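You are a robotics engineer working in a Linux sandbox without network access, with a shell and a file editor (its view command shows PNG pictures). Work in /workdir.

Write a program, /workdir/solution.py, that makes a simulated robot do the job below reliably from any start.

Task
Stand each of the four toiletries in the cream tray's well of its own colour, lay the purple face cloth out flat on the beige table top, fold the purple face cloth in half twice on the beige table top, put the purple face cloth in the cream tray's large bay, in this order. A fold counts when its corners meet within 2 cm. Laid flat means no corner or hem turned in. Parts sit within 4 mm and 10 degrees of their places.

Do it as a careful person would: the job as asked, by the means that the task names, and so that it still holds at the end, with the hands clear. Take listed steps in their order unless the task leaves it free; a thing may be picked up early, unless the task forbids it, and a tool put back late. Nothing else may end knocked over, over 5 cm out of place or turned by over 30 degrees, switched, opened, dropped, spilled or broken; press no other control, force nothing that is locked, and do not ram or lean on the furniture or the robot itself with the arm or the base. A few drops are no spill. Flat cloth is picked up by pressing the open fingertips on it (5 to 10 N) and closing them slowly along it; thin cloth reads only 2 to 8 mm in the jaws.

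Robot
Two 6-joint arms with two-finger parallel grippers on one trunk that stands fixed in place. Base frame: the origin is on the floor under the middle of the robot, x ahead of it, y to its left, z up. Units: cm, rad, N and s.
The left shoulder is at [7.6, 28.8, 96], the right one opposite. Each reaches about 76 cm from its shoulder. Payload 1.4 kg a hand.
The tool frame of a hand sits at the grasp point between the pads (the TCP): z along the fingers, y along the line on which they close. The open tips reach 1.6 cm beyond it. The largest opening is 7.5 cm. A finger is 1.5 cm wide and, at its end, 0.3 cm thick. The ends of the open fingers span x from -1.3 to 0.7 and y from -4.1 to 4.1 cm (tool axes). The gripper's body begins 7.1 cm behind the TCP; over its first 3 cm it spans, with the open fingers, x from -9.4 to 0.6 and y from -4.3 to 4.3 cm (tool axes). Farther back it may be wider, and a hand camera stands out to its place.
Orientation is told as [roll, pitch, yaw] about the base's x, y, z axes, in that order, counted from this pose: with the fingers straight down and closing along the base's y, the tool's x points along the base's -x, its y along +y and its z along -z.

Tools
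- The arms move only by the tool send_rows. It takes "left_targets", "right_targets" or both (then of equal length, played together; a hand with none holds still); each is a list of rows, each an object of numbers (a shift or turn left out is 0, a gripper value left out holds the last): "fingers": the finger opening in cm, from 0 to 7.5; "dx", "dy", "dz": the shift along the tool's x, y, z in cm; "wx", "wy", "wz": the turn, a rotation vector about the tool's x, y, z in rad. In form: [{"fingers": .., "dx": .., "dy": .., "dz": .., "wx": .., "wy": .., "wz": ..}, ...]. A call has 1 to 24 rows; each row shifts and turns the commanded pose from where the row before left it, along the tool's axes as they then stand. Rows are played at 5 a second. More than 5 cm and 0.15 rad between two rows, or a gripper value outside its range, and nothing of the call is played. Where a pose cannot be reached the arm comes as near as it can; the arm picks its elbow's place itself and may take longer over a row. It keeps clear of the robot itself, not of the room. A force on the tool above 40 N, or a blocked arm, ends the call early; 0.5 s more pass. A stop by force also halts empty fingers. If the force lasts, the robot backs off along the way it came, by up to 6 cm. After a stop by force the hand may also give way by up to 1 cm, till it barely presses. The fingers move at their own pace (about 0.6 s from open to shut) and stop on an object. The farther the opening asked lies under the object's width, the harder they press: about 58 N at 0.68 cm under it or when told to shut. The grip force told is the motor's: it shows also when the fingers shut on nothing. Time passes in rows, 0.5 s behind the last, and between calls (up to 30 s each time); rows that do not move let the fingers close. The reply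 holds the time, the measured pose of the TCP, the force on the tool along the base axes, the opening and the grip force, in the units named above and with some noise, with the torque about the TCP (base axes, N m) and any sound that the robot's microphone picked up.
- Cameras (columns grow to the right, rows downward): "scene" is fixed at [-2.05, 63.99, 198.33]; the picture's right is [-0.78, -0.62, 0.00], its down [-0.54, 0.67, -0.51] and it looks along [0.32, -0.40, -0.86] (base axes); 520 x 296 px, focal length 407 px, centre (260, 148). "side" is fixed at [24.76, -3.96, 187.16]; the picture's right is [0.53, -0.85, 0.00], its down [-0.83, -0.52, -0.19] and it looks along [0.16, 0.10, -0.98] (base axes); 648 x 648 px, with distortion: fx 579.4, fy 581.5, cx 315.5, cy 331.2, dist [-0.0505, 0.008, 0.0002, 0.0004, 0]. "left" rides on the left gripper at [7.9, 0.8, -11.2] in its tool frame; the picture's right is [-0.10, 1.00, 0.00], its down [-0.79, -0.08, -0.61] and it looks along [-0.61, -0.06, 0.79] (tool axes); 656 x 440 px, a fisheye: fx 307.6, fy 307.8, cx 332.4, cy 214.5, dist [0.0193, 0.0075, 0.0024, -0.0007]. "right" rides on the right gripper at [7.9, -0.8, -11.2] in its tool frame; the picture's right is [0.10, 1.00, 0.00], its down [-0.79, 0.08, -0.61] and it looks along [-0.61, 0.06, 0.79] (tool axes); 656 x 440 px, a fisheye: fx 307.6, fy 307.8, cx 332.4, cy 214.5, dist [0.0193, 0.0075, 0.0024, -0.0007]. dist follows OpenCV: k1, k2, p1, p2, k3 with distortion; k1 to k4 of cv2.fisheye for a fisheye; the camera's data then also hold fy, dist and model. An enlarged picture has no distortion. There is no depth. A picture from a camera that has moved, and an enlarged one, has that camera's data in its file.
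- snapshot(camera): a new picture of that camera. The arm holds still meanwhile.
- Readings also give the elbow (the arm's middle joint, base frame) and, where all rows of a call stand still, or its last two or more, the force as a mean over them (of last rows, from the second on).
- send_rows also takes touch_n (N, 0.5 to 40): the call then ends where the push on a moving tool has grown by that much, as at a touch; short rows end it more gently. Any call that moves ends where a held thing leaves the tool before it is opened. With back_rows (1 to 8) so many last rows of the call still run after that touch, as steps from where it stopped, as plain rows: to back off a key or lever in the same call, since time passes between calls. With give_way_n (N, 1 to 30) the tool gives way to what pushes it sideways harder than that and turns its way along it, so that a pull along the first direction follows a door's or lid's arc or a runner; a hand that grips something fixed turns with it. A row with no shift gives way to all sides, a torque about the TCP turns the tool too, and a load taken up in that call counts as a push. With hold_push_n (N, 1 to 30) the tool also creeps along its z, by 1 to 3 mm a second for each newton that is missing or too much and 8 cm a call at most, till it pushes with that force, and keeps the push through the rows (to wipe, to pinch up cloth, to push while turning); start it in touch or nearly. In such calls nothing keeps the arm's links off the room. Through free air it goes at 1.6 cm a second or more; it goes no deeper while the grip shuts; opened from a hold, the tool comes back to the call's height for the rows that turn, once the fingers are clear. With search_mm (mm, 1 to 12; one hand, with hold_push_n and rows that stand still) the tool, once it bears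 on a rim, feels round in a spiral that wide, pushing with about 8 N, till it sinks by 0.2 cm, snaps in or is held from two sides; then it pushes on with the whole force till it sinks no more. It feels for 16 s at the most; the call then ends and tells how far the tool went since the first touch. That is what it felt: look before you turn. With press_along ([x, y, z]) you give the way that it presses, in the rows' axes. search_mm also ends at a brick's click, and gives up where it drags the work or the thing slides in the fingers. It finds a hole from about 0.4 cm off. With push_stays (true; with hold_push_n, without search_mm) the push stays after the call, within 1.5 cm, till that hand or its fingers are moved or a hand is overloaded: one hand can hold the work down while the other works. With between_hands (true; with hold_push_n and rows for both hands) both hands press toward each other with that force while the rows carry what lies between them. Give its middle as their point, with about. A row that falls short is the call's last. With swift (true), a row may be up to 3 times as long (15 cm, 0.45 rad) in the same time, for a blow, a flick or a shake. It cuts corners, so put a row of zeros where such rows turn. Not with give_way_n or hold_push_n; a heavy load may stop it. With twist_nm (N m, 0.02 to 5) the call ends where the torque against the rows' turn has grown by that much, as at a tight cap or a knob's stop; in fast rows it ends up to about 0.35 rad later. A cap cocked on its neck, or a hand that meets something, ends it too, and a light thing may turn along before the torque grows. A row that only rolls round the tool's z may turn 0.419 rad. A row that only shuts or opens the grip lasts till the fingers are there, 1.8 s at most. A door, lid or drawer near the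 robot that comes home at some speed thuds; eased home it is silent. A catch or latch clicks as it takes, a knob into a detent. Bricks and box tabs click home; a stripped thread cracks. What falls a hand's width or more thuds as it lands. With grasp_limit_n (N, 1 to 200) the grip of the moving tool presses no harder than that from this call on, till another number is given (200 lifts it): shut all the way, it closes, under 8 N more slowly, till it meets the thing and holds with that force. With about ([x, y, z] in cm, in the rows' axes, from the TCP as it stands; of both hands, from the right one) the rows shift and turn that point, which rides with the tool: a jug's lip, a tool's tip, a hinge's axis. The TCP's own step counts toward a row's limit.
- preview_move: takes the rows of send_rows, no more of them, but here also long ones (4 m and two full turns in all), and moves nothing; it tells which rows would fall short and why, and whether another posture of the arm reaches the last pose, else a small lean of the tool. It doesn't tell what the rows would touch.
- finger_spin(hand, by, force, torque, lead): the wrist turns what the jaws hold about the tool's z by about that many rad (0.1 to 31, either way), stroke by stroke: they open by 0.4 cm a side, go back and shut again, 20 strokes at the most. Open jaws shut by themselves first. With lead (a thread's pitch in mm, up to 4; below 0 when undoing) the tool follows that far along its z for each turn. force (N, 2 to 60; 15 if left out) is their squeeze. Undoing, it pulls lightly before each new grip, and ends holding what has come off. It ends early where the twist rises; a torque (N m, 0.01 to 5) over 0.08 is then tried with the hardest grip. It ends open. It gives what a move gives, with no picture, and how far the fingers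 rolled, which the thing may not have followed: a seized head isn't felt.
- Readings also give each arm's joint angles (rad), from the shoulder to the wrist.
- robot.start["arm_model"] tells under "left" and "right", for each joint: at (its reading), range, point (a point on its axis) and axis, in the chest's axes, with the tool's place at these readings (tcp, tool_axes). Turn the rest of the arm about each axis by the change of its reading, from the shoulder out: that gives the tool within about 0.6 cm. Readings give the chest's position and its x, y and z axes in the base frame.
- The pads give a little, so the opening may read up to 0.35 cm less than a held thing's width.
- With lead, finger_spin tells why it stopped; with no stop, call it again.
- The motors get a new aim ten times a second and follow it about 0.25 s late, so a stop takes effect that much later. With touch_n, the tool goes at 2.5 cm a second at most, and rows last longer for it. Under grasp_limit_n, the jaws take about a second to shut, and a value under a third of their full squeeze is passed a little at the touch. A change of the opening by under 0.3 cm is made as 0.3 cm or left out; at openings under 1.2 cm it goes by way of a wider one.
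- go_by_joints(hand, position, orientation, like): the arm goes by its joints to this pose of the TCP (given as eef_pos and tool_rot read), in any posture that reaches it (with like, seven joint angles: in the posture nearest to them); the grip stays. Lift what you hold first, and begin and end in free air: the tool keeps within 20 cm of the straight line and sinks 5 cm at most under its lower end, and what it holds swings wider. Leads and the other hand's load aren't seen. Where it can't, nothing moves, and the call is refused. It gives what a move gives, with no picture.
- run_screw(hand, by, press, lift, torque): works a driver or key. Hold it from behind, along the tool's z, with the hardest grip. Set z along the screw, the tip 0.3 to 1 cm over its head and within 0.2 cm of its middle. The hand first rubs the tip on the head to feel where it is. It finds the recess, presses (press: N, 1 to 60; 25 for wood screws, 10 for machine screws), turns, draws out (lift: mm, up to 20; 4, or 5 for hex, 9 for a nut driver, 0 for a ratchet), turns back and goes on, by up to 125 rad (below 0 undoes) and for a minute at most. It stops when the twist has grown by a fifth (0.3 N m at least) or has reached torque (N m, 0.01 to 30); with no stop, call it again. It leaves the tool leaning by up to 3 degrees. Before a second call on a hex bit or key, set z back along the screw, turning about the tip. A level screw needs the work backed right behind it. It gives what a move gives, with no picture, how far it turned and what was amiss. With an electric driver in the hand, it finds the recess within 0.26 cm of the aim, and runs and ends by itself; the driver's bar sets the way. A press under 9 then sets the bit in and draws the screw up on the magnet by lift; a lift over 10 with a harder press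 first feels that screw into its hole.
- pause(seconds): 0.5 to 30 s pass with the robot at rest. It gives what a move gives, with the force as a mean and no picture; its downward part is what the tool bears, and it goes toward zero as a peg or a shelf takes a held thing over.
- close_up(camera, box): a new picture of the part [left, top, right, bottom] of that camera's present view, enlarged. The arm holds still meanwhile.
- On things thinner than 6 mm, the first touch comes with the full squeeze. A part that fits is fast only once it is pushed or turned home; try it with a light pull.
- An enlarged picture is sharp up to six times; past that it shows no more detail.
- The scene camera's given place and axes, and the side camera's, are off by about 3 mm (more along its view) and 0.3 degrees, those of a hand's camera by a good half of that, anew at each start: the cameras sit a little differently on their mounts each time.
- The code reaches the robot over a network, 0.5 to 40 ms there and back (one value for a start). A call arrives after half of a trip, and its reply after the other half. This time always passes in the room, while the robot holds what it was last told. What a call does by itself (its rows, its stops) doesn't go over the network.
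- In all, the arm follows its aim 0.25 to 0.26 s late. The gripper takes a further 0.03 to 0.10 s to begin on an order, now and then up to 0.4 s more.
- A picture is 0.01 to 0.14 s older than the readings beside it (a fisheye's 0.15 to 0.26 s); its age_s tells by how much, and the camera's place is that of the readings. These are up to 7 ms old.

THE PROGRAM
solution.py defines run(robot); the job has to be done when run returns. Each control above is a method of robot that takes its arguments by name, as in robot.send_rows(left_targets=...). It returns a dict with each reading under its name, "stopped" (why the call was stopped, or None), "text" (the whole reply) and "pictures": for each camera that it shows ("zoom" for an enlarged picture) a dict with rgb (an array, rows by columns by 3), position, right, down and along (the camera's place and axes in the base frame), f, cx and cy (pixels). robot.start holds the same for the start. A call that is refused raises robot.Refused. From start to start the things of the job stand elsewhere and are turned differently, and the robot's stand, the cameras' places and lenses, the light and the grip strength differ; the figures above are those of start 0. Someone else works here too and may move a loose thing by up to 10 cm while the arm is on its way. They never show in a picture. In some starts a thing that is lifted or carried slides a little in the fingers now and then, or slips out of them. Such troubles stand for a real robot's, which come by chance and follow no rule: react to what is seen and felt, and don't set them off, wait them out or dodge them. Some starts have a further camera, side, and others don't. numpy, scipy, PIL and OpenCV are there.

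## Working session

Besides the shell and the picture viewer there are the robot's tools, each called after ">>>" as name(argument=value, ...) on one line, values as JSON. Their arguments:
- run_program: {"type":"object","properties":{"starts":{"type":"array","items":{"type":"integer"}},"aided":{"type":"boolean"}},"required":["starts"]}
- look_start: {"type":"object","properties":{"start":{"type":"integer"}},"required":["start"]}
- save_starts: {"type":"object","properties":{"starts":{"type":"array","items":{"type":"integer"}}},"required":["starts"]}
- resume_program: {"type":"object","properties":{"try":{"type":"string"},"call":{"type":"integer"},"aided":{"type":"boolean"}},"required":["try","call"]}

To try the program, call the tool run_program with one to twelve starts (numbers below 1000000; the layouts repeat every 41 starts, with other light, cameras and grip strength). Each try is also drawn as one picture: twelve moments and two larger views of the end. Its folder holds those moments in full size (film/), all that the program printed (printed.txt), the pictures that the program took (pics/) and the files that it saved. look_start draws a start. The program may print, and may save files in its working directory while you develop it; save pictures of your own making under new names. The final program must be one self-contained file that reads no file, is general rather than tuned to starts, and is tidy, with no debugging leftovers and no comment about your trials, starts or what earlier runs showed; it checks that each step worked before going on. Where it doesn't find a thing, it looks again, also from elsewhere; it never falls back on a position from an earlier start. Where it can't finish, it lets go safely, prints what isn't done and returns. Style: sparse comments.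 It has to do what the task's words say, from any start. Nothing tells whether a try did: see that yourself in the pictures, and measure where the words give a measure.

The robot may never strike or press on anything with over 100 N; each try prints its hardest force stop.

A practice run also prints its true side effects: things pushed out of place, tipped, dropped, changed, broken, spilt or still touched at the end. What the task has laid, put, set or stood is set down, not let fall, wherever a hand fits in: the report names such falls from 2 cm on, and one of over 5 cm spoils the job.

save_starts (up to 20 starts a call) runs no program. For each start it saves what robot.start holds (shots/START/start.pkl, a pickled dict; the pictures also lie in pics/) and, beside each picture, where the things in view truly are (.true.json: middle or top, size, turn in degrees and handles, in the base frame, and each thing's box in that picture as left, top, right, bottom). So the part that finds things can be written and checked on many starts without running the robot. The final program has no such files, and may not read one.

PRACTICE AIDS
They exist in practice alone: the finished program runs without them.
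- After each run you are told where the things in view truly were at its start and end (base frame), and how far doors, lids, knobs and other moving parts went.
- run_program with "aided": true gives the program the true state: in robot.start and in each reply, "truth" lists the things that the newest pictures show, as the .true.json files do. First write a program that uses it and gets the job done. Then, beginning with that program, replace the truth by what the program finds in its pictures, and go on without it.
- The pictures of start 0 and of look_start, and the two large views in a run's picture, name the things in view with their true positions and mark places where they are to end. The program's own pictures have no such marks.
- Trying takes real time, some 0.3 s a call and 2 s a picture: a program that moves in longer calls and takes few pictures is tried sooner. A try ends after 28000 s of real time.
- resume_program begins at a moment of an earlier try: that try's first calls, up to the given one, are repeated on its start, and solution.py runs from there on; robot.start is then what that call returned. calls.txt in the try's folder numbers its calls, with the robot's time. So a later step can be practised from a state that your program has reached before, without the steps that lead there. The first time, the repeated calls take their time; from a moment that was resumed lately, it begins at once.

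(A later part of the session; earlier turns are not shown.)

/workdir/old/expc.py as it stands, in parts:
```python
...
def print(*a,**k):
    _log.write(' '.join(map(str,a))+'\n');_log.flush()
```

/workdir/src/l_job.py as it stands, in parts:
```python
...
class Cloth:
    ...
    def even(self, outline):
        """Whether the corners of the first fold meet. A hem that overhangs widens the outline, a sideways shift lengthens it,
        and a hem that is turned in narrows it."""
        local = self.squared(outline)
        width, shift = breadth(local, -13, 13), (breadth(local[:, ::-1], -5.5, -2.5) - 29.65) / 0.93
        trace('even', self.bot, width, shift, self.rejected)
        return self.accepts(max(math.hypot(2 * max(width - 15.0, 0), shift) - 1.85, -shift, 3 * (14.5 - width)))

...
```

>>> run_program(starts=[110,115,156,47,52,69,70,72,74,88,493,499], aided=true)

```text
start 110: the program ran to its end; ended at 341 s after 166 calls; force stops 0; side effects: none; picture: runs/079_start110/film.png
truly, at the start (base frame, cm): cream shower kit tray middle [46.8, 28.7, 75.7], turned -80.0 degrees; shower gel bottle middle [41.1, -41.6, 79.8], turned -87.0 degrees; shampoo bottle middle [40.7, -33.6, 79.3], turned -87.0 degrees; hand cream jar middle [32.7, -34.0, 76.9], turned -87.0 degrees; deodorant stick middle [33.1, -42.0, 78.1], turned -87.0 degrees; purple face cloth middle [67.5, -27.9, 75.9], its own corners [[68.3, -27.4, 74.2], [79.7, -24.4, 74.3], [61.7, -36.2, 74.3], [54.3, -20.8, 74.4]], 34% lying open; beige table top top [64.5, 13.0, 74.0], turned -90.0 degrees; cream tray's large bay top [46.0, 32.9, 74.4], turned -80.0 degrees; red toiletry tray middle [36.9, -37.8, 74.6], turned -87.0 degrees; glass cleaner trigger middle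 [44.4, -63.6, 108.2], turned to -0.0 degrees (shut 0.0, open 20.0); glass cleaner spray middle [47.8, -64.0, 99.0], turned -6.0 degrees
truly, at the end (base frame, cm): cream shower kit tray middle [46.8, 28.7, 75.7], turned -80.0 degrees; shower gel bottle middle [41.1, -41.6, 79.8], turned -87.0 degrees; shampoo bottle middle [40.7, -33.6, 79.3], turned -87.0 degrees; hand cream jar middle [32.7, -34.0, 76.9], turned -87.0 degrees; deodorant stick middle [33.1, -42.0, 78.1], turned -87.0 degrees; purple face cloth middle [38.8, -5.9, 74.9], its own corners [[30.9, 3.5, 74.3], [40.9, -12.4, 74.3], [29.3, -22.3, 74.3], [29.2, 7.1, 74.3]], 56% lying open; beige table top top [64.5, 13.0, 74.0], turned -90.0 degrees; cream tray's large bay top [46.0, 32.9, 74.4], turned -80.0 degrees; red toiletry tray middle [36.9, -37.8, 74.6], turned -87.0 degrees; glass cleaner trigger middle [44.4, -63.6, 108.2], turned to -0.0 degrees (shut 0.0, open 20.0); glass cleaner spray middle [47.8, -64.0, 99.0], turned -6.0 degrees
truly, parts that move: glass cleaner trigger turns from 0 (shut) to 20 (open) degrees: -0 at the start, -0 to -0 on the way, -0 at the end; sanitiser trigger turns from 0 (shut) to 20 (open) degrees: -0 at the start, -0 to -0 on the way, -0 at the end; descaler trigger turns from 0 (shut) to 20 (open) degrees: -0 at the start, -0 to -0 on the way, -0 at the end; bathroom cleaner trigger turns from 0 (shut) to 20 (open) degrees: -0 at the start, -0 to -0 on the way, -0 at the end; degreaser trigger turns from 0 (shut) to 20 (open) degrees: -0 at the start, -0 to -0 on the way, -0 at the end
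339.4 166 1813

start 115: the program ran to its end; ended at 323 s after 160 calls; force stops 0; side effects: none; picture: runs/079_start115/film.png
truly, at the start (base frame, cm): cream shower kit tray middle [41.9, 42.3, 75.7], turned 73.0 degrees; shower gel bottle middle [34.7, -25.3, 79.8], turned -96.0 degrees; shampoo bottle middle [35.6, -17.3, 79.3], turned -96.0 degrees; hand cream jar middle [27.6, -16.5, 76.9], turned -96.0 degrees; deodorant stick middle [26.8, -24.5, 78.1], turned -96.0 degrees; purple face cloth middle [62.0, -15.3, 76.1], its own corners [[62.0, -15.1, 74.2], [73.0, -12.3, 74.3], [56.4, -25.1, 74.3], [49.7, -7.8, 74.4]], 33% lying open; beige table top top [59.5, 28.0, 74.0], turned -90.0 degrees; cream tray's large bay top [40.6, 38.1, 74.4], turned 73.0 degrees; glass cleaner trigger middle [39.4, -48.6, 108.2], turned to -0.0 degrees (shut 0.0, open 20.0); glass cleaner spray middle [42.8, -49.0, 99.0], turned -6.0 degrees; descaler trigger middle [40.1, -59.2, 108.2], turned to -0.0 degrees (shut 0.0, open 20.0); descaler spray middle [43.4, -58.5, 99.0], turned 13.0 degrees; sanitiser trigger middle [52.4, -47.8, 108.2], turned to -0.0 degrees (shut 0.0, open 20.0); sanitiser spray middle [55.8, -48.1, 99.0], turned -5.0 degrees; degreaser trigger middle [53.0, -57.6, 108.2], turned to -0.0 degrees (shut 0.0, open 20.0); toilet gel bottle middle [44.7, -68.9, 97.4], turned 15.0 degrees
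truly, at the end (base frame, cm): cream shower kit tray middle [41.9, 42.3, 75.7], turned 73.0 degrees; shower gel bottle middle [34.7, -25.3, 79.8], turned -96.0 degrees; shampoo bottle middle [35.6, -17.3, 79.3], turned -96.0 degrees; hand cream jar middle [27.6, -16.5, 76.9], turned -96.0 degrees; deodorant stick middle [26.8, -24.5, 78.1], turned -96.0 degrees; purple face cloth middle [43.3, 5.6, 74.3], its own corners [[58.4, 20.3, 74.3], [57.0, -9.6, 74.3], [28.2, -8.4, 74.3], [29.5, 20.3, 74.3]], 98% lying open; beige table top top [59.5, 28.0, 74.0], turned -90.0 degrees; cream tray's large bay top [40.6, 38.1, 74.4], turned 73.0 degrees; red toiletry tray middle [31.2, -20.9, 74.6], turned -96.0 degrees; glass cleaner trigger middle [39.4, -48.6, 108.2], turned to -0.0 degrees (shut 0.0, open 20.0); glass cleaner spray middle [42.8, -49.0, 99.0], turned -6.0 degrees; sanitiser trigger middle [52.4, -47.8, 108.2], turned to -0.0 degrees (shut 0.0, open 20.0)
truly, parts that move: glass cleaner trigger turns from 0 (shut) to 20 (open) degrees: -0 at the start, -0 to -0 on the way, -0 at the end; descaler trigger turns from 0 (shut) to 20 (open) degrees: -0 at the start, -0 to -0 on the way, -0 at the end; sanitiser trigger turns from 0 (shut) to 20 (open) degrees: -0 at the start, -0 to -0 on the way, -0 at the end; degreaser trigger turns from 0 (shut) to 20 (open) degrees: -0 at the start, -0 to -0 on the way, -0 at the end; bathroom cleaner trigger turns from 0 (shut) to 20 (open) degrees: -0 at the start, -0 to -0 on the way, -0 at the end
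Setback: the cloth has left the fingers
322.1 160 1794

start 156: the program ran to its end; ended at 330 s after 165 calls; force stops 0; side effects: none; picture: runs/079_start156/film.png
truly, at the start (base frame, cm): cream shower kit tray middle [41.9, 42.3, 75.7], turned 73.0 degrees; shower gel bottle middle [34.7, -25.3, 79.8], turned -96.0 degrees; shampoo bottle middle [35.6, -17.3, 79.3], turned -96.0 degrees; hand cream jar middle [27.6, -16.5, 76.9], turned -96.0 degrees; deodorant stick middle [26.8, -24.5, 78.1], turned -96.0 degrees; purple face cloth middle [62.0, -15.3, 76.1], its own corners [[62.0, -15.1, 74.2], [73.0, -12.3, 74.3], [56.4, -25.1, 74.3], [49.7, -7.8, 74.4]], 33% lying open; beige table top top [59.5, 28.0, 74.0], turned -90.0 degrees; cream tray's large bay top [40.6, 38.1, 74.4], turned 73.0 degrees; red toiletry tray middle [31.2, -20.9, 74.6], turned -96.0 degrees; glass cleaner trigger middle [39.4, -48.6, 108.2], turned to -0.0 degrees (shut 0.0, open 20.0); glass cleaner spray middle [42.8, -49.0, 99.0], turned -6.0 degrees
truly, at the end (base frame, cm): cream shower kit tray middle [41.9, 42.3, 75.7], turned 73.0 degrees; shower gel bottle middle [34.7, -25.3, 79.8], turned -96.0 degrees; shampoo bottle middle [35.5, -17.3, 79.3], turned -96.0 degrees; hand cream jar middle [27.6, -16.5, 76.9], turned -96.0 degrees; deodorant stick middle [26.8, -24.5, 78.1], turned -96.0 degrees; purple face cloth middle [24.9, -8.1, 75.9], its own corners [[23.1, -14.4, 74.3], [30.4, -11.9, 74.5], [32.3, -11.0, 79.2], [22.6, -13.5, 75.9]], 24% lying open; beige table top top [59.5, 28.0, 74.0], turned -90.0 degrees; cream tray's large bay top [40.6, 38.1, 74.4], turned 73.0 degrees; glass cleaner trigger middle [39.4, -48.6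, 108.2], turned to -0.0 degrees (shut 0.0, open 20.0); glass cleaner spray middle [42.8, -49.0, 99.0], turned -6.0 degrees; descaler trigger middle [40.1, -59.2, 108.2], turned to -0.0 degrees (shut 0.0, open 20.0); descaler spray middle [43.4, -58.5, 99.0], turned 13.0 degrees; red toiletry tray middle [31.2, -20.9, 74.6], turned -96.0 degrees; sanitiser trigger middle [52.4, -47.8, 108.2], turned to -0.0 degrees (shut 0.0, open 20.0); sanitiser spray middle [55.8, -48.1, 99.0], turned -5.0 degrees; degreaser trigger middle [53.0, -57.6, 108.2], turned to -0.0 degrees (shut 0.0, open 20.0)
truly, parts that move: glass cleaner trigger turns from 0 (shut) to 20 (open) degrees: -0 at the start, -0 to -0 on the way, -0 at the end; sanitiser trigger turns from 0 (shut) to 20 (open) degrees: -0 at the start, -0 to -0 on the way, -0 at the end; descaler trigger turns from 0 (shut) to 20 (open) degrees: -0 at the start, -0 to -0 on the way, -0 at the end; degreaser trigger turns from 0 (shut) to 20 (open) degrees: -0 at the start, -0 to -0 on the way, -0 at the end; bathroom cleaner trigger turns from 0 (shut) to 20 (open) degrees: -0 at the start, -0 to -0 on the way, -0 at the end
Setback: the cloth has left the fingers
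Setback: the cloth has left the fingers
Setback: the cloth has left the fingers
328.7 165 1702

start 47: the simulator could not run this start; take another

start 52: the program ran to its end; ended at 301 s after 147 calls; force stops 0; side effects: none; picture: runs/079_start52/film.png
truly, at the start (base frame, cm): cream shower kit tray middle [48.0, 39.6, 75.7], turned 6.0 degrees; shower gel bottle middle [39.3, -31.5, 79.8], turned -101.0 degrees; shampoo bottle middle [40.9, -23.6, 79.3], turned -101.0 degrees; hand cream jar middle [33.1, -22.1, 76.9], turned -101.0 degrees; deodorant stick middle [31.5, -29.9, 78.1], turned -101.0 degrees; purple face cloth middle [64.1, -28.3, 75.8], its own corners [[64.4, -27.1, 74.2], [75.4, -22.6, 74.3], [61.1, -39.6, 73.5], [48.7, -23.3, 74.4]], 38% lying open; beige table top top [64.5, 23.0, 74.0], turned -90.0 degrees; cream tray's large bay top [43.7, 39.2, 74.4], turned 6.0 degrees; glass cleaner spray middle [47.8, -54.0, 99.0], turned -6.0 degrees; glass cleaner trigger middle [44.4, -53.6, 108.2], turned to -0.0 degrees (shut 0.0, open 20.0); descaler spray middle [48.4, -63.5, 99.0], turned 13.0 degrees; descaler trigger middle [45.1, -64.2, 108.2], turned to -0.0 degrees (shut 0.0, open 20.0); red toiletry tray middle [36.2, -26.8, 74.6], turned -101.0 degrees; sanitiser trigger middle [57.4, -52.8, 108.2], turned to -0.0 degrees (shut 0.0, open 20.0); sanitiser spray middle [60.8, -53.1, 99.0], turned -5.0 degrees; toilet gel bottle middle [49.7, -73.9, 97.4], turned 15.0 degrees
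truly, at the end (base frame, cm): cream shower kit tray middle [48.0, 39.6, 75.7], turned 6.0 degrees; shower gel bottle middle [39.3, -31.5, 79.8], turned -101.0 degrees; shampoo bottle middle [40.9, -23.6, 79.3], turned -101.0 degrees; hand cream jar middle [33.1, -22.1, 76.9], turned -101.0 degrees; deodorant stick middle [31.5, -29.9, 78.1], turned -101.0 degrees; purple face cloth middle [41.9, 1.8, 74.7], its own corners [[41.0, -3.4, 74.3], [27.1, -10.4, 74.3], [28.6, 15.5, 74.7], [57.9, 15.0, 74.3]], 77% lying open; beige table top top [64.5, 23.0, 74.0], turned -90.0 degrees; cream tray's large bay top [43.7, 39.2, 74.4], turned 6.0 degrees; red toiletry tray middle [36.2, -26.8, 74.6], turned -101.0 degrees; glass cleaner trigger middle [44.4, -53.6, 108.2], turned to -0.0 degrees (shut 0.0, open 20.0); glass cleaner spray middle [47.8, -54.0, 99.0], turned -6.0 degrees
truly, parts that move: glass cleaner trigger turns from 0 (shut) to 20 (open) degrees: -0 at the start, -0 to -0 on the way, -0 at the end; descaler trigger turns from 0 (shut) to 20 (open) degrees: -0 at the start, -0 to -0 on the way, -0 at the end; sanitiser trigger turns from 0 (shut) to 20 (open) degrees: -0 at the start, -0 to -0 on the way, -0 at the end; degreaser trigger turns from 0 (shut) to 20 (open) degrees: -0 at the start, -0 to -0 on the way, -0 at the end; bathroom cleaner trigger turns from 0 (shut) to 20 (open) degrees: -0 at the start, -0 to -0 on the way, -0 at the end
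299.5 147 1706

start 69: the program ran to its end; ended at 286 s after 142 calls; force stops 0; side effects: none; picture: runs/079_start69/film.png
truly, at the start (base frame, cm): cream shower kit tray middle [46.8, 28.7, 75.7], turned -80.0 degrees; shower gel bottle middle [41.1, -41.6, 79.8], turned -87.0 degrees; shampoo bottle middle [40.7, -33.6, 79.3], turned -87.0 degrees; hand cream jar middle [32.7, -34.0, 76.9], turned -87.0 degrees; deodorant stick middle [33.1, -42.0, 78.1], turned -87.0 degrees; purple face cloth middle [67.5, -27.9, 75.9], its own corners [[68.3, -27.4, 74.2], [79.7, -24.4, 74.3], [61.7, -36.2, 74.3], [54.3, -20.8, 74.4]], 34% lying open; beige table top top [64.5, 13.0, 74.0], turned -90.0 degrees; cream tray's large bay top [46.0, 32.9, 74.4], turned -80.0 degrees; red toiletry tray middle [36.9, -37.8, 74.6], turned -87.0 degrees
truly, at the end (base frame, cm): cream shower kit tray middle [46.8, 28.7, 75.7], turned -80.0 degrees; shower gel bottle middle [41.1, -41.6, 79.8], turned -87.0 degrees; shampoo bottle middle [40.7, -33.6, 79.3], turned -87.0 degrees; hand cream jar middle [32.7, -34.0, 76.9], turned -87.0 degrees; deodorant stick middle [33.1, -42.0, 78.1], turned -87.0 degrees; purple face cloth middle [43.4, -7.6, 74.4], its own corners [[56.9, -22.9, 74.3], [28.8, -22.0, 74.3], [29.0, 6.5, 74.8], [58.5, 6.9, 74.7]], 97% lying open; beige table top top [64.5, 13.0, 74.0], turned -90.0 degrees; cream tray's large bay top [46.0, 32.9, 74.4], turned -80.0 degrees; red toiletry tray middle [36.9, -37.8, 74.6], turned -87.0 degrees; glass cleaner spray middle [47.8, -64.0, 99.0], turned -6.0 degrees
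truly, parts that move: glass cleaner trigger turns from 0 (shut) to 20 (open) degrees: -0 at the start, -0 to -0 on the way, -0 at the end; sanitiser trigger turns from 0 (shut) to 20 (open) degrees: -0 at the start, -0 to -0 on the way, -0 at the end; degreaser trigger turns from 0 (shut) to 20 (open) degrees: -0 at the start, -0 to -0 on the way, -0 at the end; bathroom cleaner trigger turns from 0 (shut) to 20 (open) degrees: -0 at the start, -0 to -0 on the way, -0 at the end
284.4 142 1630

start 70: the program ran to its end; ended at 322 s after 153 calls; force stops 0; side effects: none; picture: runs/079_start70/film.png
truly, at the start (base frame, cm): cream shower kit tray middle [36.0, 52.0, 75.7], turned -80.0 degrees; shower gel bottle middle [30.1, -16.9, 79.8], turned -92.0 degrees; shampoo bottle middle [30.4, -8.9, 79.3], turned -92.0 degrees; hand cream jar middle [22.4, -8.6, 76.9], turned -92.0 degrees; deodorant stick middle [22.1, -16.6, 78.1], turned -92.0 degrees; purple face cloth middle [55.7, -5.7, 76.0], its own corners [[55.8, -4.8, 74.3], [66.9, -1.1, 74.3], [49.0, -18.3, 74.3], [42.4, 0.3, 74.4]], 35% lying open; beige table top top [54.5, 33.0, 74.0], turned -90.0 degrees; cream tray's large bay top [35.3, 56.2, 74.4], turned -80.0 degrees; red toiletry tray middle [26.3, -12.8, 74.6], turned -92.0 degrees; leaflet middle [71.3, 33.0, 87.3], turned -85.0 degrees; glass cleaner spray middle [37.8, -44.0, 99.0], turned -6.0 degrees; glass cleaner trigger middle [34.4, -43.6, 108.2], turned to -0.0 degrees (shut 0.0, open 20.0)
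truly, at the end (base frame, cm): cream shower kit tray middle [36.0, 52.0, 75.7], turned -80.0 degrees; shower gel bottle middle [30.1, -17.0, 79.8], turned -92.0 degrees; shampoo bottle middle [30.4, -9.0, 79.3], turned -92.0 degrees; hand cream jar middle [22.4, -8.7, 76.9], turned -92.0 degrees; deodorant stick middle [22.1, -16.7, 78.1], turned -92.0 degrees; purple face cloth middle [32.1, 14.6, 74.9], its own corners [[32.3, 34.6, 74.3], [47.2, 9.0, 74.3], [28.3, -4.5, 76.5], [34.4, 20.0, 74.3]], 56% lying open; beige table top top [54.5, 33.0, 74.0], turned -90.0 degrees; cream tray's large bay top [35.3, 56.2, 74.4], turned -80.0 degrees; red toiletry tray middle [26.3, -12.8, 74.6], turned -92.0 degrees; glass cleaner trigger middle [34.4, -43.6, 108.2], turned to -0.0 degrees (shut 0.0, open 20.0); glass cleaner spray middle [37.8, -44.0, 99.0], turned -6.0 degrees; leaflet middle [71.3, 33.0, 87.3], turned -85.0 degrees; sanitiser trigger middle [47.4, -42.8, 108.2], turned to -0.0 degrees (shut 0.0, open 20.0)
truly, parts that move: glass cleaner trigger turns from 0 (shut) to 20 (open) degrees: -0 at the start, -0 to -0 on the way, -0 at the end; sanitiser trigger turns from 0 (shut) to 20 (open) degrees: -0 at the start, -0 to -0 on the way, -0 at the end; descaler trigger turns from 0 (shut) to 20 (open) degrees: -0 at the start, -0 to -0 on the way, -0 at the end; degreaser trigger turns from 0 (shut) to 20 (open) degrees: -0 at the start, -0 to -0 on the way, -0 at the end; bathroom cleaner trigger turns from 0 (shut) to 20 (open) degrees: -0 at the start, -0 to -0 on the way, -0 at the end
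320.9 153 1702

start 72: the simulator could not run this start; take another

start 74: the program ran to its end; ended at 294 s after 143 calls; force stops 0; side effects: none; picture: runs/079_start74/film.png
truly, at the start (base frame, cm): cream shower kit tray middle [41.9, 42.3, 75.7], turned 73.0 degrees; shower gel bottle middle [34.7, -25.3, 79.8], turned -96.0 degrees; shampoo bottle middle [35.6, -17.3, 79.3], turned -96.0 degrees; hand cream jar middle [27.6, -16.5, 76.9], turned -96.0 degrees; deodorant stick middle [26.8, -24.5, 78.1], turned -96.0 degrees; purple face cloth middle [62.0, -15.3, 76.1], its own corners [[62.0, -15.1, 74.2], [73.0, -12.3, 74.3], [56.4, -25.1, 74.3], [49.7, -7.8, 74.4]], 33% lying open; beige table top top [59.5, 28.0, 74.0], turned -90.0 degrees; cream tray's large bay top [40.6, 38.1, 74.4], turned 73.0 degrees; red toiletry tray middle [31.2, -20.9, 74.6], turned -96.0 degrees; glass cleaner spray middle [42.8, -49.0, 99.0], turned -6.0 degrees; sanitiser trigger middle [52.4, -47.8, 108.2], turned to -0.0 degrees (shut 0.0, open 20.0); sanitiser spray middle [55.8, -48.1, 99.0], turned -5.0 degrees
truly, at the end (base frame, cm): cream shower kit tray middle [41.9, 42.3, 75.7], turned 73.0 degrees; shower gel bottle middle [34.7, -25.3, 79.8], turned -96.0 degrees; shampoo bottle middle [35.6, -17.3, 79.3], turned -96.0 degrees; hand cream jar middle [27.6, -16.5, 76.9], turned -96.0 degrees; deodorant stick middle [26.8, -24.5, 78.1], turned -96.0 degrees; purple face cloth middle [42.4, 5.5, 74.6], its own corners [[36.5, 20.1, 74.3], [35.8, -9.4, 74.8], [34.6, -8.5, 75.3], [36.0, 21.0, 75.3]], 53% lying open; beige table top top [59.5, 28.0, 74.0], turned -90.0 degrees; cream tray's large bay top [40.6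, 38.1, 74.4], turned 73.0 degrees; red toiletry tray middle [31.2, -20.9, 74.6], turned -96.0 degrees; glass cleaner spray middle [42.8, -49.0, 99.0], turned -6.0 degrees
truly, parts that move: sanitiser trigger turns from 0 (shut) to 20 (open) degrees: -0 at the start, -0 to -0 on the way, -0 at the end; glass cleaner trigger turns from 0 (shut) to 20 (open) degrees: -0 at the start, -0 to -0 on the way, -0 at the end; descaler trigger turns from 0 (shut) to 20 (open) degrees: -0 at the start, -0 to -0 on the way, -0 at the end; degreaser trigger turns from 0 (shut) to 20 (open) degrees: -0 at the start, -0 to -0 on the way, -0 at the end; bathroom cleaner trigger turns from 0 (shut) to 20 (open) degrees: -0 at the start, -0 to -0 on the way, -0 at the end
292.9 143 1716

start 88: the program ran to its end; ended at 300 s after 159 calls; force stops 0; side effects: none; picture: runs/079_start88/film.png
truly, at the start (base frame, cm): cream shower kit tray middle [43.0, 37.5, 75.7], turned -79.0 degrees; shower gel bottle middle [40.8, -32.5, 79.8], turned -90.0 degrees; shampoo bottle middle [40.9, -24.5, 79.3], turned -90.0 degrees; hand cream jar middle [32.9, -24.4, 76.9], turned -90.0 degrees; deodorant stick middle [32.8, -32.4, 78.1], turned -90.0 degrees; purple face cloth middle [61.6, -26.5, 75.9], its own corners [[61.2, -25.7, 74.2], [68.8, -16.4, 74.3], [60.4, -35.8, 74.3], [46.8, -27.6, 74.4]], 36% lying open; beige table top top [59.5, 18.0, 74.0], turned -90.0 degrees; cream tray's large bay top [42.2, 41.7, 74.4], turned -79.0 degrees; red toiletry tray middle [36.9, -28.5, 74.6], turned -90.0 degrees; glass cleaner spray middle [42.8, -59.0, 99.0], turned -6.0 degrees; glass cleaner trigger middle [39.4, -58.6, 108.2], turned to -0.0 degrees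 (shut 0.0, open 20.0)
truly, at the end (base frame, cm): cream shower kit tray middle [43.0, 37.5, 75.7], turned -79.0 degrees; shower gel bottle middle [40.8, -32.5, 79.8], turned -90.0 degrees; shampoo bottle middle [40.9, -24.5, 79.3], turned -90.0 degrees; hand cream jar middle [32.9, -24.4, 76.9], turned -90.0 degrees; deodorant stick middle [32.8, -32.4, 78.1], turned -90.0 degrees; purple face cloth middle [47.8, -2.3, 74.5], its own corners [[30.9, 9.8, 74.4], [36.8, -19.4, 74.7], [55.6, -13.8, 75.2], [59.8, 13.9, 74.3]], 91% lying open; beige table top top [59.5, 18.0, 74.0], turned -90.0 degrees; cream tray's large bay top [42.2, 41.7, 74.4], turned -79.0 degrees; red toiletry tray middle [36.9, -28.5, 74.6], turned -90.0 degrees
truly, parts that move: glass cleaner trigger turns from 0 (shut) to 20 (open) degrees: -0 at the start, -0 to -0 on the way, -0 at the end; sanitiser trigger turns from 0 (shut) to 20 (open) degrees: -0 at the start, -0 to -0 on the way, -0 at the end; descaler trigger turns from 0 (shut) to 20 (open) degrees: -0 at the start, -0 to -0 on the way, -0 at the end; bathroom cleaner trigger turns from 0 (shut) to 20 (open) degrees: -0 at the start, -0 to -0 on the way, -0 at the end; degreaser trigger turns from 0 (shut) to 20 (open) degrees: -0 at the start, -0 to -0 on the way, -0 at the end
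Setback: the cloth has left the fingers
298.1 159 1602

start 493: the program ran to its end; ended at 321 s after 162 calls; force stops 0; side effects: none; picture: runs/079_start493/film.png
truly, at the start (base frame, cm): cream shower kit tray middle [40.5, 56.8, 75.7], turned -103.0 degrees; shower gel bottle middle [38.8, -8.4, 79.8], turned -75.0 degrees; shampoo bottle middle [36.7, -0.6, 79.3], turned -75.0 degrees; hand cream jar middle [29.0, -2.8, 76.9], turned -75.0 degrees; deodorant stick middle [31.1, -10.5, 78.1], turned -75.0 degrees; purple face cloth middle [60.8, -7.2, 76.1], its own corners [[60.6, -6.0, 74.3], [68.8, 1.8, 74.6], [57.8, -17.1, 74.3], [46.2, -5.9, 74.4]], 34% lying open; beige table top top [59.5, 38.0, 74.0], turned -90.0 degrees; cream tray's large bay top [41.5, 61.0, 74.4], turned -103.0 degrees; descaler trigger middle [40.2, -49.2, 108.2], turned to -0.0 degrees (shut 0.0, open 20.0); descaler spray middle [43.5, -48.5, 99.0], turned 13.0 degrees; glass cleaner spray middle [42.8, -39.0, 99.0], turned -6.0 degrees; toilet gel bottle middle [44.7, -58.9, 97.4], turned 15.0 degrees; degreaser spray middle [56.4, -47.6, 99.0], turned 0.0 degrees; sanitiser spray middle [55.8, -38.1, 99.0], turned -5.0 degrees; floor cleaner trigger middle [66.0, -46.4, 108.2], turned to -0.0 degrees (shut 0.0, open 20.0); bathroom cleaner trigger middle [65.4, -36.7, 108.2], turned to -0.0 degrees (shut 0.0, open 20.0)
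truly, at the end (base frame, cm): cream shower kit tray middle [40.5, 56.8, 75.7], turned -103.0 degrees; shower gel bottle middle [38.8, -8.4, 79.8], turned -75.0 degrees; shampoo bottle middle [36.8, -0.6, 79.3], turned -72.0 degrees; hand cream jar middle [29.0, -2.8, 76.9], turned -75.0 degrees; deodorant stick middle [31.1, -10.5, 78.1], turned -75.0 degrees; purple face cloth middle [36.4, 24.8, 74.8], its own corners [[50.3, 14.5, 74.5], [27.4, 8.9, 74.3], [26.6, 36.8, 74.4], [49.2, 35.0, 74.3]], 64% lying open; beige table top top [59.5, 38.0, 74.0], turned -90.0 degrees; cream tray's large bay top [41.5, 61.0, 74.4], turned -103.0 degrees; red toiletry tray middle [33.9, -5.6, 74.6], turned -75.0 degrees
truly, parts that move: descaler trigger turns from 0 (shut) to 20 (open) degrees: -0 at the start, -0 to -0 on the way, -0 at the end; floor cleaner trigger turns from 0 (shut) to 20 (open) degrees: -0 at the start, -0 to -0 on the way, -0 at the end; bathroom cleaner trigger turns from 0 (shut) to 20 (open) degrees: -0 at the start, -0 to -0 on the way, -0 at the end; glass cleaner trigger turns from 0 (shut) to 20 (open) degrees: -0 at the start, -0 to -0 on the way, -0 at the end; sanitiser trigger turns from 0 (shut) to 20 (open) degrees: -0 at the start, -0 to -0 on the way, -0 at the end; degreaser trigger turns from 0 (shut) to 20 (open) degrees: -0 at the start, -0 to -0 on the way, -0 at the end
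Setback: the cloth has left the fingers
Setback: the cloth has left the fingers
319.8 162 1682

start 499: the program ran to its end; ended at 305 s after 161 calls; force stops 0; side effects: none; picture: runs/079_start499/film.png
truly, at the start (base frame, cm): cream shower kit tray middle [40.0, 38.2, 75.7], turned 12.0 degrees; shower gel bottle middle [38.8, -13.7, 79.8], turned -67.0 degrees; shampoo bottle middle [35.6, -6.4, 79.3], turned -67.0 degrees; hand cream jar middle [28.3, -9.5, 76.9], turned -67.0 degrees; deodorant stick middle [31.4, -16.9, 78.1], turned -67.0 degrees; purple face cloth middle [62.5, -12.4, 75.8], its own corners [[62.3, -11.1, 74.3], [73.2, -6.5, 74.3], [59.2, -22.8, 74.3], [47.5, -8.0, 74.4]], 37% lying open; beige table top top [59.5, 33.0, 74.0], turned -90.0 degrees; cream tray's large bay top [35.8, 37.3, 74.4], turned 12.0 degrees; red toiletry tray middle [33.5, -11.6, 74.6], turned -67.0 degrees; glass cleaner spray middle [42.8, -44.0, 99.0], turned -6.0 degrees; sanitiser trigger middle [52.4, -42.8, 108.2], turned to -0.0 degrees (shut 0.0, open 20.0); sanitiser spray middle [55.8, -43.1, 99.0], turned -5.0 degrees
truly, at the end (base frame, cm): cream shower kit tray middle [40.0, 38.2, 75.7], turned 12.0 degrees; shower gel bottle middle [30.9, -14.3, 76.7], turned -78.0 degrees; shampoo bottle middle [29.2, -1.1, 76.2], turned 64.0 degrees; hand cream jar middle [28.1, -8.4, 76.9], turned -60.0 degrees; deodorant stick middle [34.9, -27.1, 75.4], turned -30.0 degrees; purple face cloth middle [52.6, -5.1, 74.8], its own corners [[60.3, 14.5, 74.3], [48.1, -8.6, 75.0], [47.8, -24.7, 74.3], [39.3, -2.5, 74.7]], 64% lying open; beige table top top [59.5, 33.0, 74.0], turned -90.0 degrees; cream tray's large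 bay top [35.8, 37.3, 74.4], turned 12.0 degrees; glass cleaner spray middle [42.8, -44.0, 99.0], turned -6.0 degrees; sanitiser trigger middle [52.4, -42.8, 108.2], turned to -0.0 degrees (shut 0.0, open 20.0); sanitiser spray middle [55.8, -43.1, 99.0], turned -5.0 degrees; red toiletry tray middle [33.5, -11.6, 74.6], turned -67.0 degrees; bathroom cleaner trigger middle [65.4, -41.7, 108.2], turned to -0.0 degrees (shut 0.0, open 20.0); descaler spray middle [43.5, -53.5, 99.0], turned 13.0 degrees; bathroom cleaner spray middle [68.7, -42.2, 99.0], turned -8.0 degrees; degreaser spray middle [56.4, -52.6, 99.0], turned 0.0 degrees
truly, parts that move: sanitiser trigger turns from 0 (shut) to 20 (open) degrees: -0 at the start, -0 to -0 on the way, -0 at the end; glass cleaner trigger turns from 0 (shut) to 20 (open) degrees: -0 at the start, -0 to -0 on the way, -0 at the end; descaler trigger turns from 0 (shut) to 20 (open) degrees: -0 at the start, -0 to -0 on the way, -0 at the end; degreaser trigger turns from 0 (shut) to 20 (open) degrees: -0 at the start, -0 to -0 on the way, -0 at the end; bathroom cleaner trigger turns from 0 (shut) to 20 (open) degrees: -0 at the start, -0 to -0 on the way, -0 at the end; floor cleaner trigger turns from 0 (shut) to 20 (open) degrees: -0 at the start, -0 to -0 on the way, -0 at the end
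Setback: the cloth has left the fingers
303.8 161 1673
```

```bash
cd /workdir; for d in runs/079_start*; do echo "== $d $(grep VARIANT $d/log.txt | cut -c7-)"; grep -h "shape\|stretch\|even\|TROUBLE\|LAST\|FOLD 1" $d/log.txt | python3 -c "
import sys,re
out=[]
for l in sys.stdin:
    t=l.split()[0]
    if ' shape' in l: out.append('[%s a%s]'%(t[:-2],l.split()[-1]))
    elif 'stretch' in l:
        s='S'+('>' if 'True' in l else '<')
        if not out or out[-1][0]!='S': out.append(s)
    elif 'even' in l: out.append('even(%s)'%' '.join(l.split()[3:5]))
    elif 'FOLD 1' in l: out.append(l[l.index('[['):l.index(']]')+2].replace(' ',''))
    elif 'TROUBLE' in l: out.append('!'+' '.join(l.split()[3:9]))
print(' '.join(out))
"; done
```

```text
== runs/079_start110 VARIANT 2
[22 a0.36] [49 a0.72] S< [84 a0.99] [117 a0.54] [[-0.7,0.6,74.8,74.3],[-0.3,0.4,75.3,74.5]] even(15.38 0.74) S< [157 a0.99] [190 a0.54] [[-0.5,0.3,74.8,74.3],[-0.7,0.1,74.9,74.3]] even(15.55 0.38) S< [263 a0.53] [[0.1,1.6,74.6,74.3],[-10.5,-10.7,74.3,74.3]] S< [339 a0.58]
== runs/079_start115 VARIANT 2
[20 a0.35] S< !the cloth has left the fingers [64 a0.4] S> [99 a0.93] S< [135 a1.01] [163 a0.54] [[-0.7,0.4,74.8,74.4],[-0.0,0.2,75.4,74.8]] even(15.29 0.61) S< [229 a1.01] [267 a0.54] [[-0.1,0.6,74.8,74.3],[-0.6,0.6,75.0,74.7]] even(15.44 0.56) S< [322 a0.99]
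== runs/079_start156 VARIANT 1
[20 a0.35] S< [61 a1.03] [89 a0.55] [[-0.3,0.7,75.5,74.3],[-0.6,0.8,75.5,74.5]] even(15.52 0.91) !the cloth has left the fingers [118 a0.3] [[-19.2,-3.2,74.8,76.6],[-10.9,3.4,74.3,74.3]] !the cloth has left the fingers [158 a0.31] [218 a0.37] S< [272 a0.54] S> !the cloth has left the fingers [328 a0.2]
== runs/079_start47 VARIANT 0
[20 a0.38] !the cloth has left the fingers [47 a0.38] [76 a0.55] S< [106 a0.92] S> [138 a1.02] [170 a0.52] [[-0.7,0.2,75.2,74.6],[0.8,-0.4,75.5,74.7]] even(14.86 0.08) S<
== runs/079_start493 VARIANT 0
[20 a0.38] [43 a0.58] S< [74 a0.66] S< [100 a0.56] S> [134 a0.58] !the cloth has left the fingers [156 a0.65] S< !the cloth has left the fingers [202 a0.72] [243 a0.65] [283 a0.64] S< [319 a0.64]
== runs/079_start499 VARIANT 2
[21 a0.39] S< [56 a0.8] S> [90 a0.69] [130 a0.54] S> [161 a0.7] [204 a0.43] [235 a0.4] S> [277 a0.54] !the cloth has left the fingers [303 a0.66]
== runs/079_start52 VARIANT 0
[21 a0.43] [42 a0.64] S< [74 a1.02] [106 a0.55] [[-0.5,1.3,74.4,74.3],[-0.5,1.6,74.9,74.4]] even(15.22 1.82) S< [170 a0.52] [[-0.1,1.8,74.3,74.3],[-2.3,-6.2,74.3,74.3]] even(15.97 -1.8) S< [210 a0.88] S> [244 a0.72] S< [299 a0.8]
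== runs/079_start69 VARIANT 2
[21 a0.36] [56 a0.61] S< [93 a1.02] [122 a0.55] [[-0.2,1.6,74.4,74.3],[-0.7,2.0,74.5,74.3]] even(15.37 1.91) S< [200 a0.55] [[-0.9,1.5,74.3,74.3],[-3.0,0.6,74.3,74.3]] even(16.18 -0.9) S< [242 a0.98] S< [284 a0.99]
== runs/079_start70 VARIANT 1
[23 a0.37] [49 a0.56] S< [81 a1.01] [113 a0.53] [[-1.1,0.0,74.5,74.3],[1.0,-0.4,75.0,75.0]] even(15.21 0.28) S< [159 a0.5] [[-1.7,0.3,74.3,74.3],[1.2,-0.6,74.8,74.8]] even(14.7 -0.64) S< [226 a0.5] [[-10.7,3.8,74.3,74.3],[1.6,-0.0,74.6,74.5]] [266 a0.38] S< [320 a0.57]
== runs/079_start72 VARIANT 1
[20 a0.36] S< [60 a0.9] S> [93 a0.99] S< [125 a1.02] [156 a0.54] [[-0.4,-0.7,75.5,74.8],[-1.4,-0.7,74.8,74.4]] even(15.48 0.66) S<
== runs/079_start74 VARIANT 1
[20 a0.36] S< [60 a1.03] [91 a0.54] [[-0.1,0.6,75.4,74.4],[-0.1,0.8,75.7,74.5]] even(15.34 0.7) S< [171 a0.9] S> [221 a1.0] S< [259 a1.02] [292 a0.54]
== runs/079_start88 VARIANT 0
[21 a0.38] [62 a0.52] S< [93 a1.02] [124 a0.54] [[-1.1,0.8,74.4,74.3],[-0.5,0.8,75.3,74.3]] even(15.39 0.73) !the cloth has left the fingers [162 a0.27] [[-14.1,-13.1,74.3,76.9],[-7.0,3.4,74.3,74.3]] [193 a0.36] S< [228 a0.46] S< [266 a0.57] S> [298 a0.95]
```

```bash
cd /workdir; for s in 115 156 47 493 499 88; do echo "== $s"; grep -B7 "TROUBLE.*left the fingers" runs/079_start$s/log.txt | grep -v " look \| close " | grep "PINCH\|send\|TROUBLE\|stretch" | cut -c1-210 | tail -n 14; done | head -70
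```

```text
== 115
 42.9 stretch 28 24.1 23.73 False
 43.8   send 29 [('l', 2, [60.67, 18.88, 107.96], 0.21, [4.0, -2.0, 2.0]), ('r', 2, [60.45, -7.07, 107.72], 0.27, [4.0, 2.0, 1.0])] 
 43.8 stretch 29 26.1 25.14 False
 44.8   send 30 [('l', 2, [60.72, 19.56, 107.82], 0.15, [2.0, -2.0, 1.0]), ('r', 2, [60.42, -7.7, 107.8], 0.27, [-8.0, -3.0, -5.0])] 
 44.8 stretch 30 28.1 26.45 False
 46.5   send 31 [('l', 6, [60.76, 19.37, 105.55], 0.15, [2.0, -1.0, 1.0]), ('r', 6, [60.49, -7.5, 105.55], 0.27, [-5.0, -2.0, -3.0])] 
 51.8   send 32 [('l', 23, [60.47, 19.35, 105.3], 0.12, [-5.0, 0.0, -2.0]), ('r', 23, [60.61, -7.47, 105.02], 0.27, [1.0, 1.0, 0.0])] 
 51.8 TROUBLE 32 the cloth has left the fingers 
== 156
132.0   send 73 [('l', 4, [47.93, 16.3, 76.99], 3.2, [-1.0, 0.0, -0.0])] 
137.7   send 74 [('l', 2, [47.93, 16.31, 76.99], 0.18, [1.0, -1.0, -0.0])] 
137.7  PINCH [('l', 0.18, [0.0, 0.1, 75.4], [1.0, -1.0, -0.0], -2, 0)]
143.1   send 75 [('l', 24, [43.51, 1.46, 80.96], 0.0, [9.0, -6.0, -1.0])] 
144.0   send 76 [('l', 2, [42.04, -1.96, 76.52], 0.0, [-5.0, 4.0, 2.0])] 
144.0 TROUBLE 76 the cloth has left the fingers 
310.6   send 153 [('l', 2, [26.5, 17.1, 109.21], 0.26, [-0.0, -0.0, 1.0]), ('r', 2, [26.92, -6.46, 108.89], 0.28, [2.0, 3.0, 2.0])] 
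310.6 stretch 153 22.2 22.49 True
312.3   send 154 [('l', 2, [26.69, 18.14, 109.19], 0.26, [1.0, -2.0, 2.0]), ('r', 2, [26.87, -7.33, 108.98], 0.28, [2.0, 2.0, 2.0])] 
312.3 stretch 154 24.2 24.44 True
313.5   send 155 [('l', 2, [26.68, 18.86, 109.17], 0.26, [0.0, -2.0, 0.0]), ('r', 2, [27.03, -8.0, 109.1], 0.28, [1.0, 3.0, 2.0])] 
313.5 stretch 155 26.2 25.82 True
315.2   send 156 [('l', 2, [26.75, 19.91, 109.27], 0.02, [-1.0, -0.0, -1.0]), ('r', 2, [27.01, -9.21, 108.92], 0.28, [0.0, -0.0, 0.0])] stopped in row 2 (left hand): the held thing left the tool; the commanded 
315.2 TROUBLE 156 the cloth has left the fingers 
== 47
 31.1   send 20 [('r', 3, [48.48, -27.99, 78.83], 3.5, [-1.0, 0.0, 2.0])] 
 32.8   send 21 [('r', 6, [48.56, -27.99, 75.74], 3.49, [6.0, 0.0, 8.0])] 
 38.5   send 22 [('r', 2, [48.35, -28.01, 75.76], 0.32, [3.0, -0.0, 8.0])] 
 38.5  PINCH [('r', 0.32, [-0.1, -0.1, 74.1], [3.0, -0.0, 8.0], -9, 5)]
 40.3   send 23 [('r', 23, [48.02, -27.93, 82.27], 0.0, [-0.0, 1.0, -0.0])] stopped in row 4 (right hand): the held thing left the tool; the commanded pose is now the measured one
 40.3 TROUBLE 23 the cloth has left the fingers 
== 493
140.7   send 83 [('l', 4, [38.38, 22.22, 78.6], 3.47, [-1.0, 1.0, -0.0]), ('r', 4, [55.27, 5.22, 77.93], 3.5, [-2.0, -2.0, 1.0])] 
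142.4   send 84 [('l', 6, [38.49, 22.18, 75.77], 3.47, [3.0, -1.0, 11.0]), ('r', 6, [55.7, 5.66, 75.73], 3.5, [4.0, 2.0, 4.0])] 
148.1   send 85 [('l', 2, [38.48, 22.06, 75.78], 0.17, [-0.0, -0.0, 12.0]), ('r', 2, [55.62, 5.81, 75.71], 0.48, [1.0, 0.0, 4.0])] 
148.1  PINCH [('l', 0.17, [0.1, -0.2, 74.2], [-0.0, -0.0, 12.0], -14, 0), ('r', 0.48, [0.4, 0.5, 74.8], [1.0, 0.0, 4.0], 35, 40)]
150.3   send 86 [('l', 18, [39.0, 22.71, 80.38], 0.06, [-0.0, -0.0, 0.0]), ('r', 18, [55.14, 6.15, 80.24], 0.48, [-1.0, 0.0, 1.0])] stopped in row 4 (left hand): the held thing left the tool; the commanded pose
150.3 TROUBLE 86 the cloth has left the fingers 
173.3   send 99 [('l', 18, [50.13, 33.8, 108.75], 0.2, [-5.0, 0.0, -6.0]), ('r', 18, [49.86, 8.51, 107.71], 0.36, [4.0, 5.0, 2.0])] 
174.2   send 100 [('l', 2, [50.06, 34.46, 108.86], 0.2, [-2.0, -2.0, -1.0]), ('r', 2, [49.85, 7.61, 108.27], 0.36, [0.0, 1.0, -1.0])] 
174.2 stretch 100 26.28 25.86 False
175.2   send 101 [('l', 2, [50.07, 34.91, 108.86], 0.2, [0.0, -3.0, 1.0]), ('r', 2, [49.79, 7.17, 107.87], 0.36, [4.0, 3.0, 1.0])] 
175.2 stretch 101 28.28 26.73 False
176.9   send 102 [('l', 6, [50.19, 34.73, 106.04], 0.2, [-3.0, -1.0, -2.0]), ('r', 6, [49.9, 7.44, 105.68], 0.36, [1.0, 1.0, -0.0])] 
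181.7   send 103 [('l', 21, [29.06, 34.86, 76.55], 0.0, [0.0, -1.0, 2.0]), ('r', 21, [29.23, 8.4, 77.11], 0.36, [3.0, 2.0, 3.0])] 
181.7 TROUBLE 103 the cloth has left the fingers 
== 499
285.6   send 152 [('l', 3, [57.51, 11.81, 78.36], 3.5, [-3.0, 1.0, 1.0]), ('r', 3, [45.61, -2.13, 78.5], 3.5, [-0.0, -0.0, 0.0])] 
287.6   send 153 [('l', 6, [57.81, 11.94, 75.68], 3.5, [1.0, 0.0, 6.0]), ('r', 6, [45.41, -2.0, 75.9], 3.5, [3.0, 1.0, 8.0])] 
293.9   send 154 [('l', 2, [57.78, 11.76, 75.71], 0.35, [-1.0, 0.0, 5.0]), ('r', 2, [45.39, -2.08, 75.9], 0.57, [0.0, 0.0, 7.0])] 
293.9  PINCH [('l', 0.35, [0.3, -0.2, 74.4], [-1.0, 0.0, 5.0], -19, 25), ('r', 0.57, [-0.0, 0.1, 74.4], [0.0, 0.0, 7.0], -10, 10)]
296.6   send 155 [('l', 17, [54.57, 8.45, 85.47], 0.33, [0.0, -0.0, -1.0]), ('r', 17, [48.48, -7.88, 85.49], 0.0, [2.0, 1.0, 0.0])] stopped in row 7 (right hand): the held thing left the tool; the commanded pos
296.6 TROUBLE 155 the cloth has left the fingers 
== 88
137.0   send 74 [('r', 2, [37.07, -10.02, 76.44], 0.0, [-1.0, -0.0, 1.0])] 
137.0  PINCH [('r', 0.0, [0.4, 0.2, 74.8], [-1.0, -0.0, 1.0], 1, 0)]
138.2   send 75 [('r', 3, [36.75, -10.17, 78.64], 3.2, [-0.0, 0.0, -0.0])] 
139.7   send 76 [('r', 5, [37.01, -10.02, 76.35], 3.2, [-1.0, -1.0, 3.0])] 
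145.4   send 77 [('r', 2, [37.02, -10.05, 76.27], 0.19, [-1.0, -1.0, 3.0])] 
145.4  PINCH [('r', 0.19, [0.4, 0.2, 74.7], [-1.0, -1.0, 3.0], 1, 0)]
149.6   send 78 [('l', 18, [61.4, 11.37, 107.84], 0.35, [-4.0, 0.0, -2.0]), ('r', 18, [61.14, -10.75, 109.35], 0.0, [-1.0, -0.0, -1.0])] 
149.6 TROUBLE 78 the cloth has left the fingers 
```

```bash
cd /workdir; cat > /tmp/sh.py <<'EOF'
import sys,glob,cv2,numpy as np
rows=[]
for r in sys.argv[1:]:
    ims=[cv2.resize(cv2.imread(f),(180,180)) for f in sorted(glob.glob('runs/%s/c*_o.png'%r),key=lambda f:int(f.split('/c')[-1].split('_')[0]))][:11]
    ims+=[np.zeros((180,180,3),np.uint8)]*(11-len(ims))
    rows.append(np.hstack(ims))
cv2.imwrite('view/s.png',np.vstack(rows))
EOF
python3 /tmp/sh.py 079_start493 079_start499 079_start156 079_start88 079_start52 079_start70
```

```text
(no output)
```

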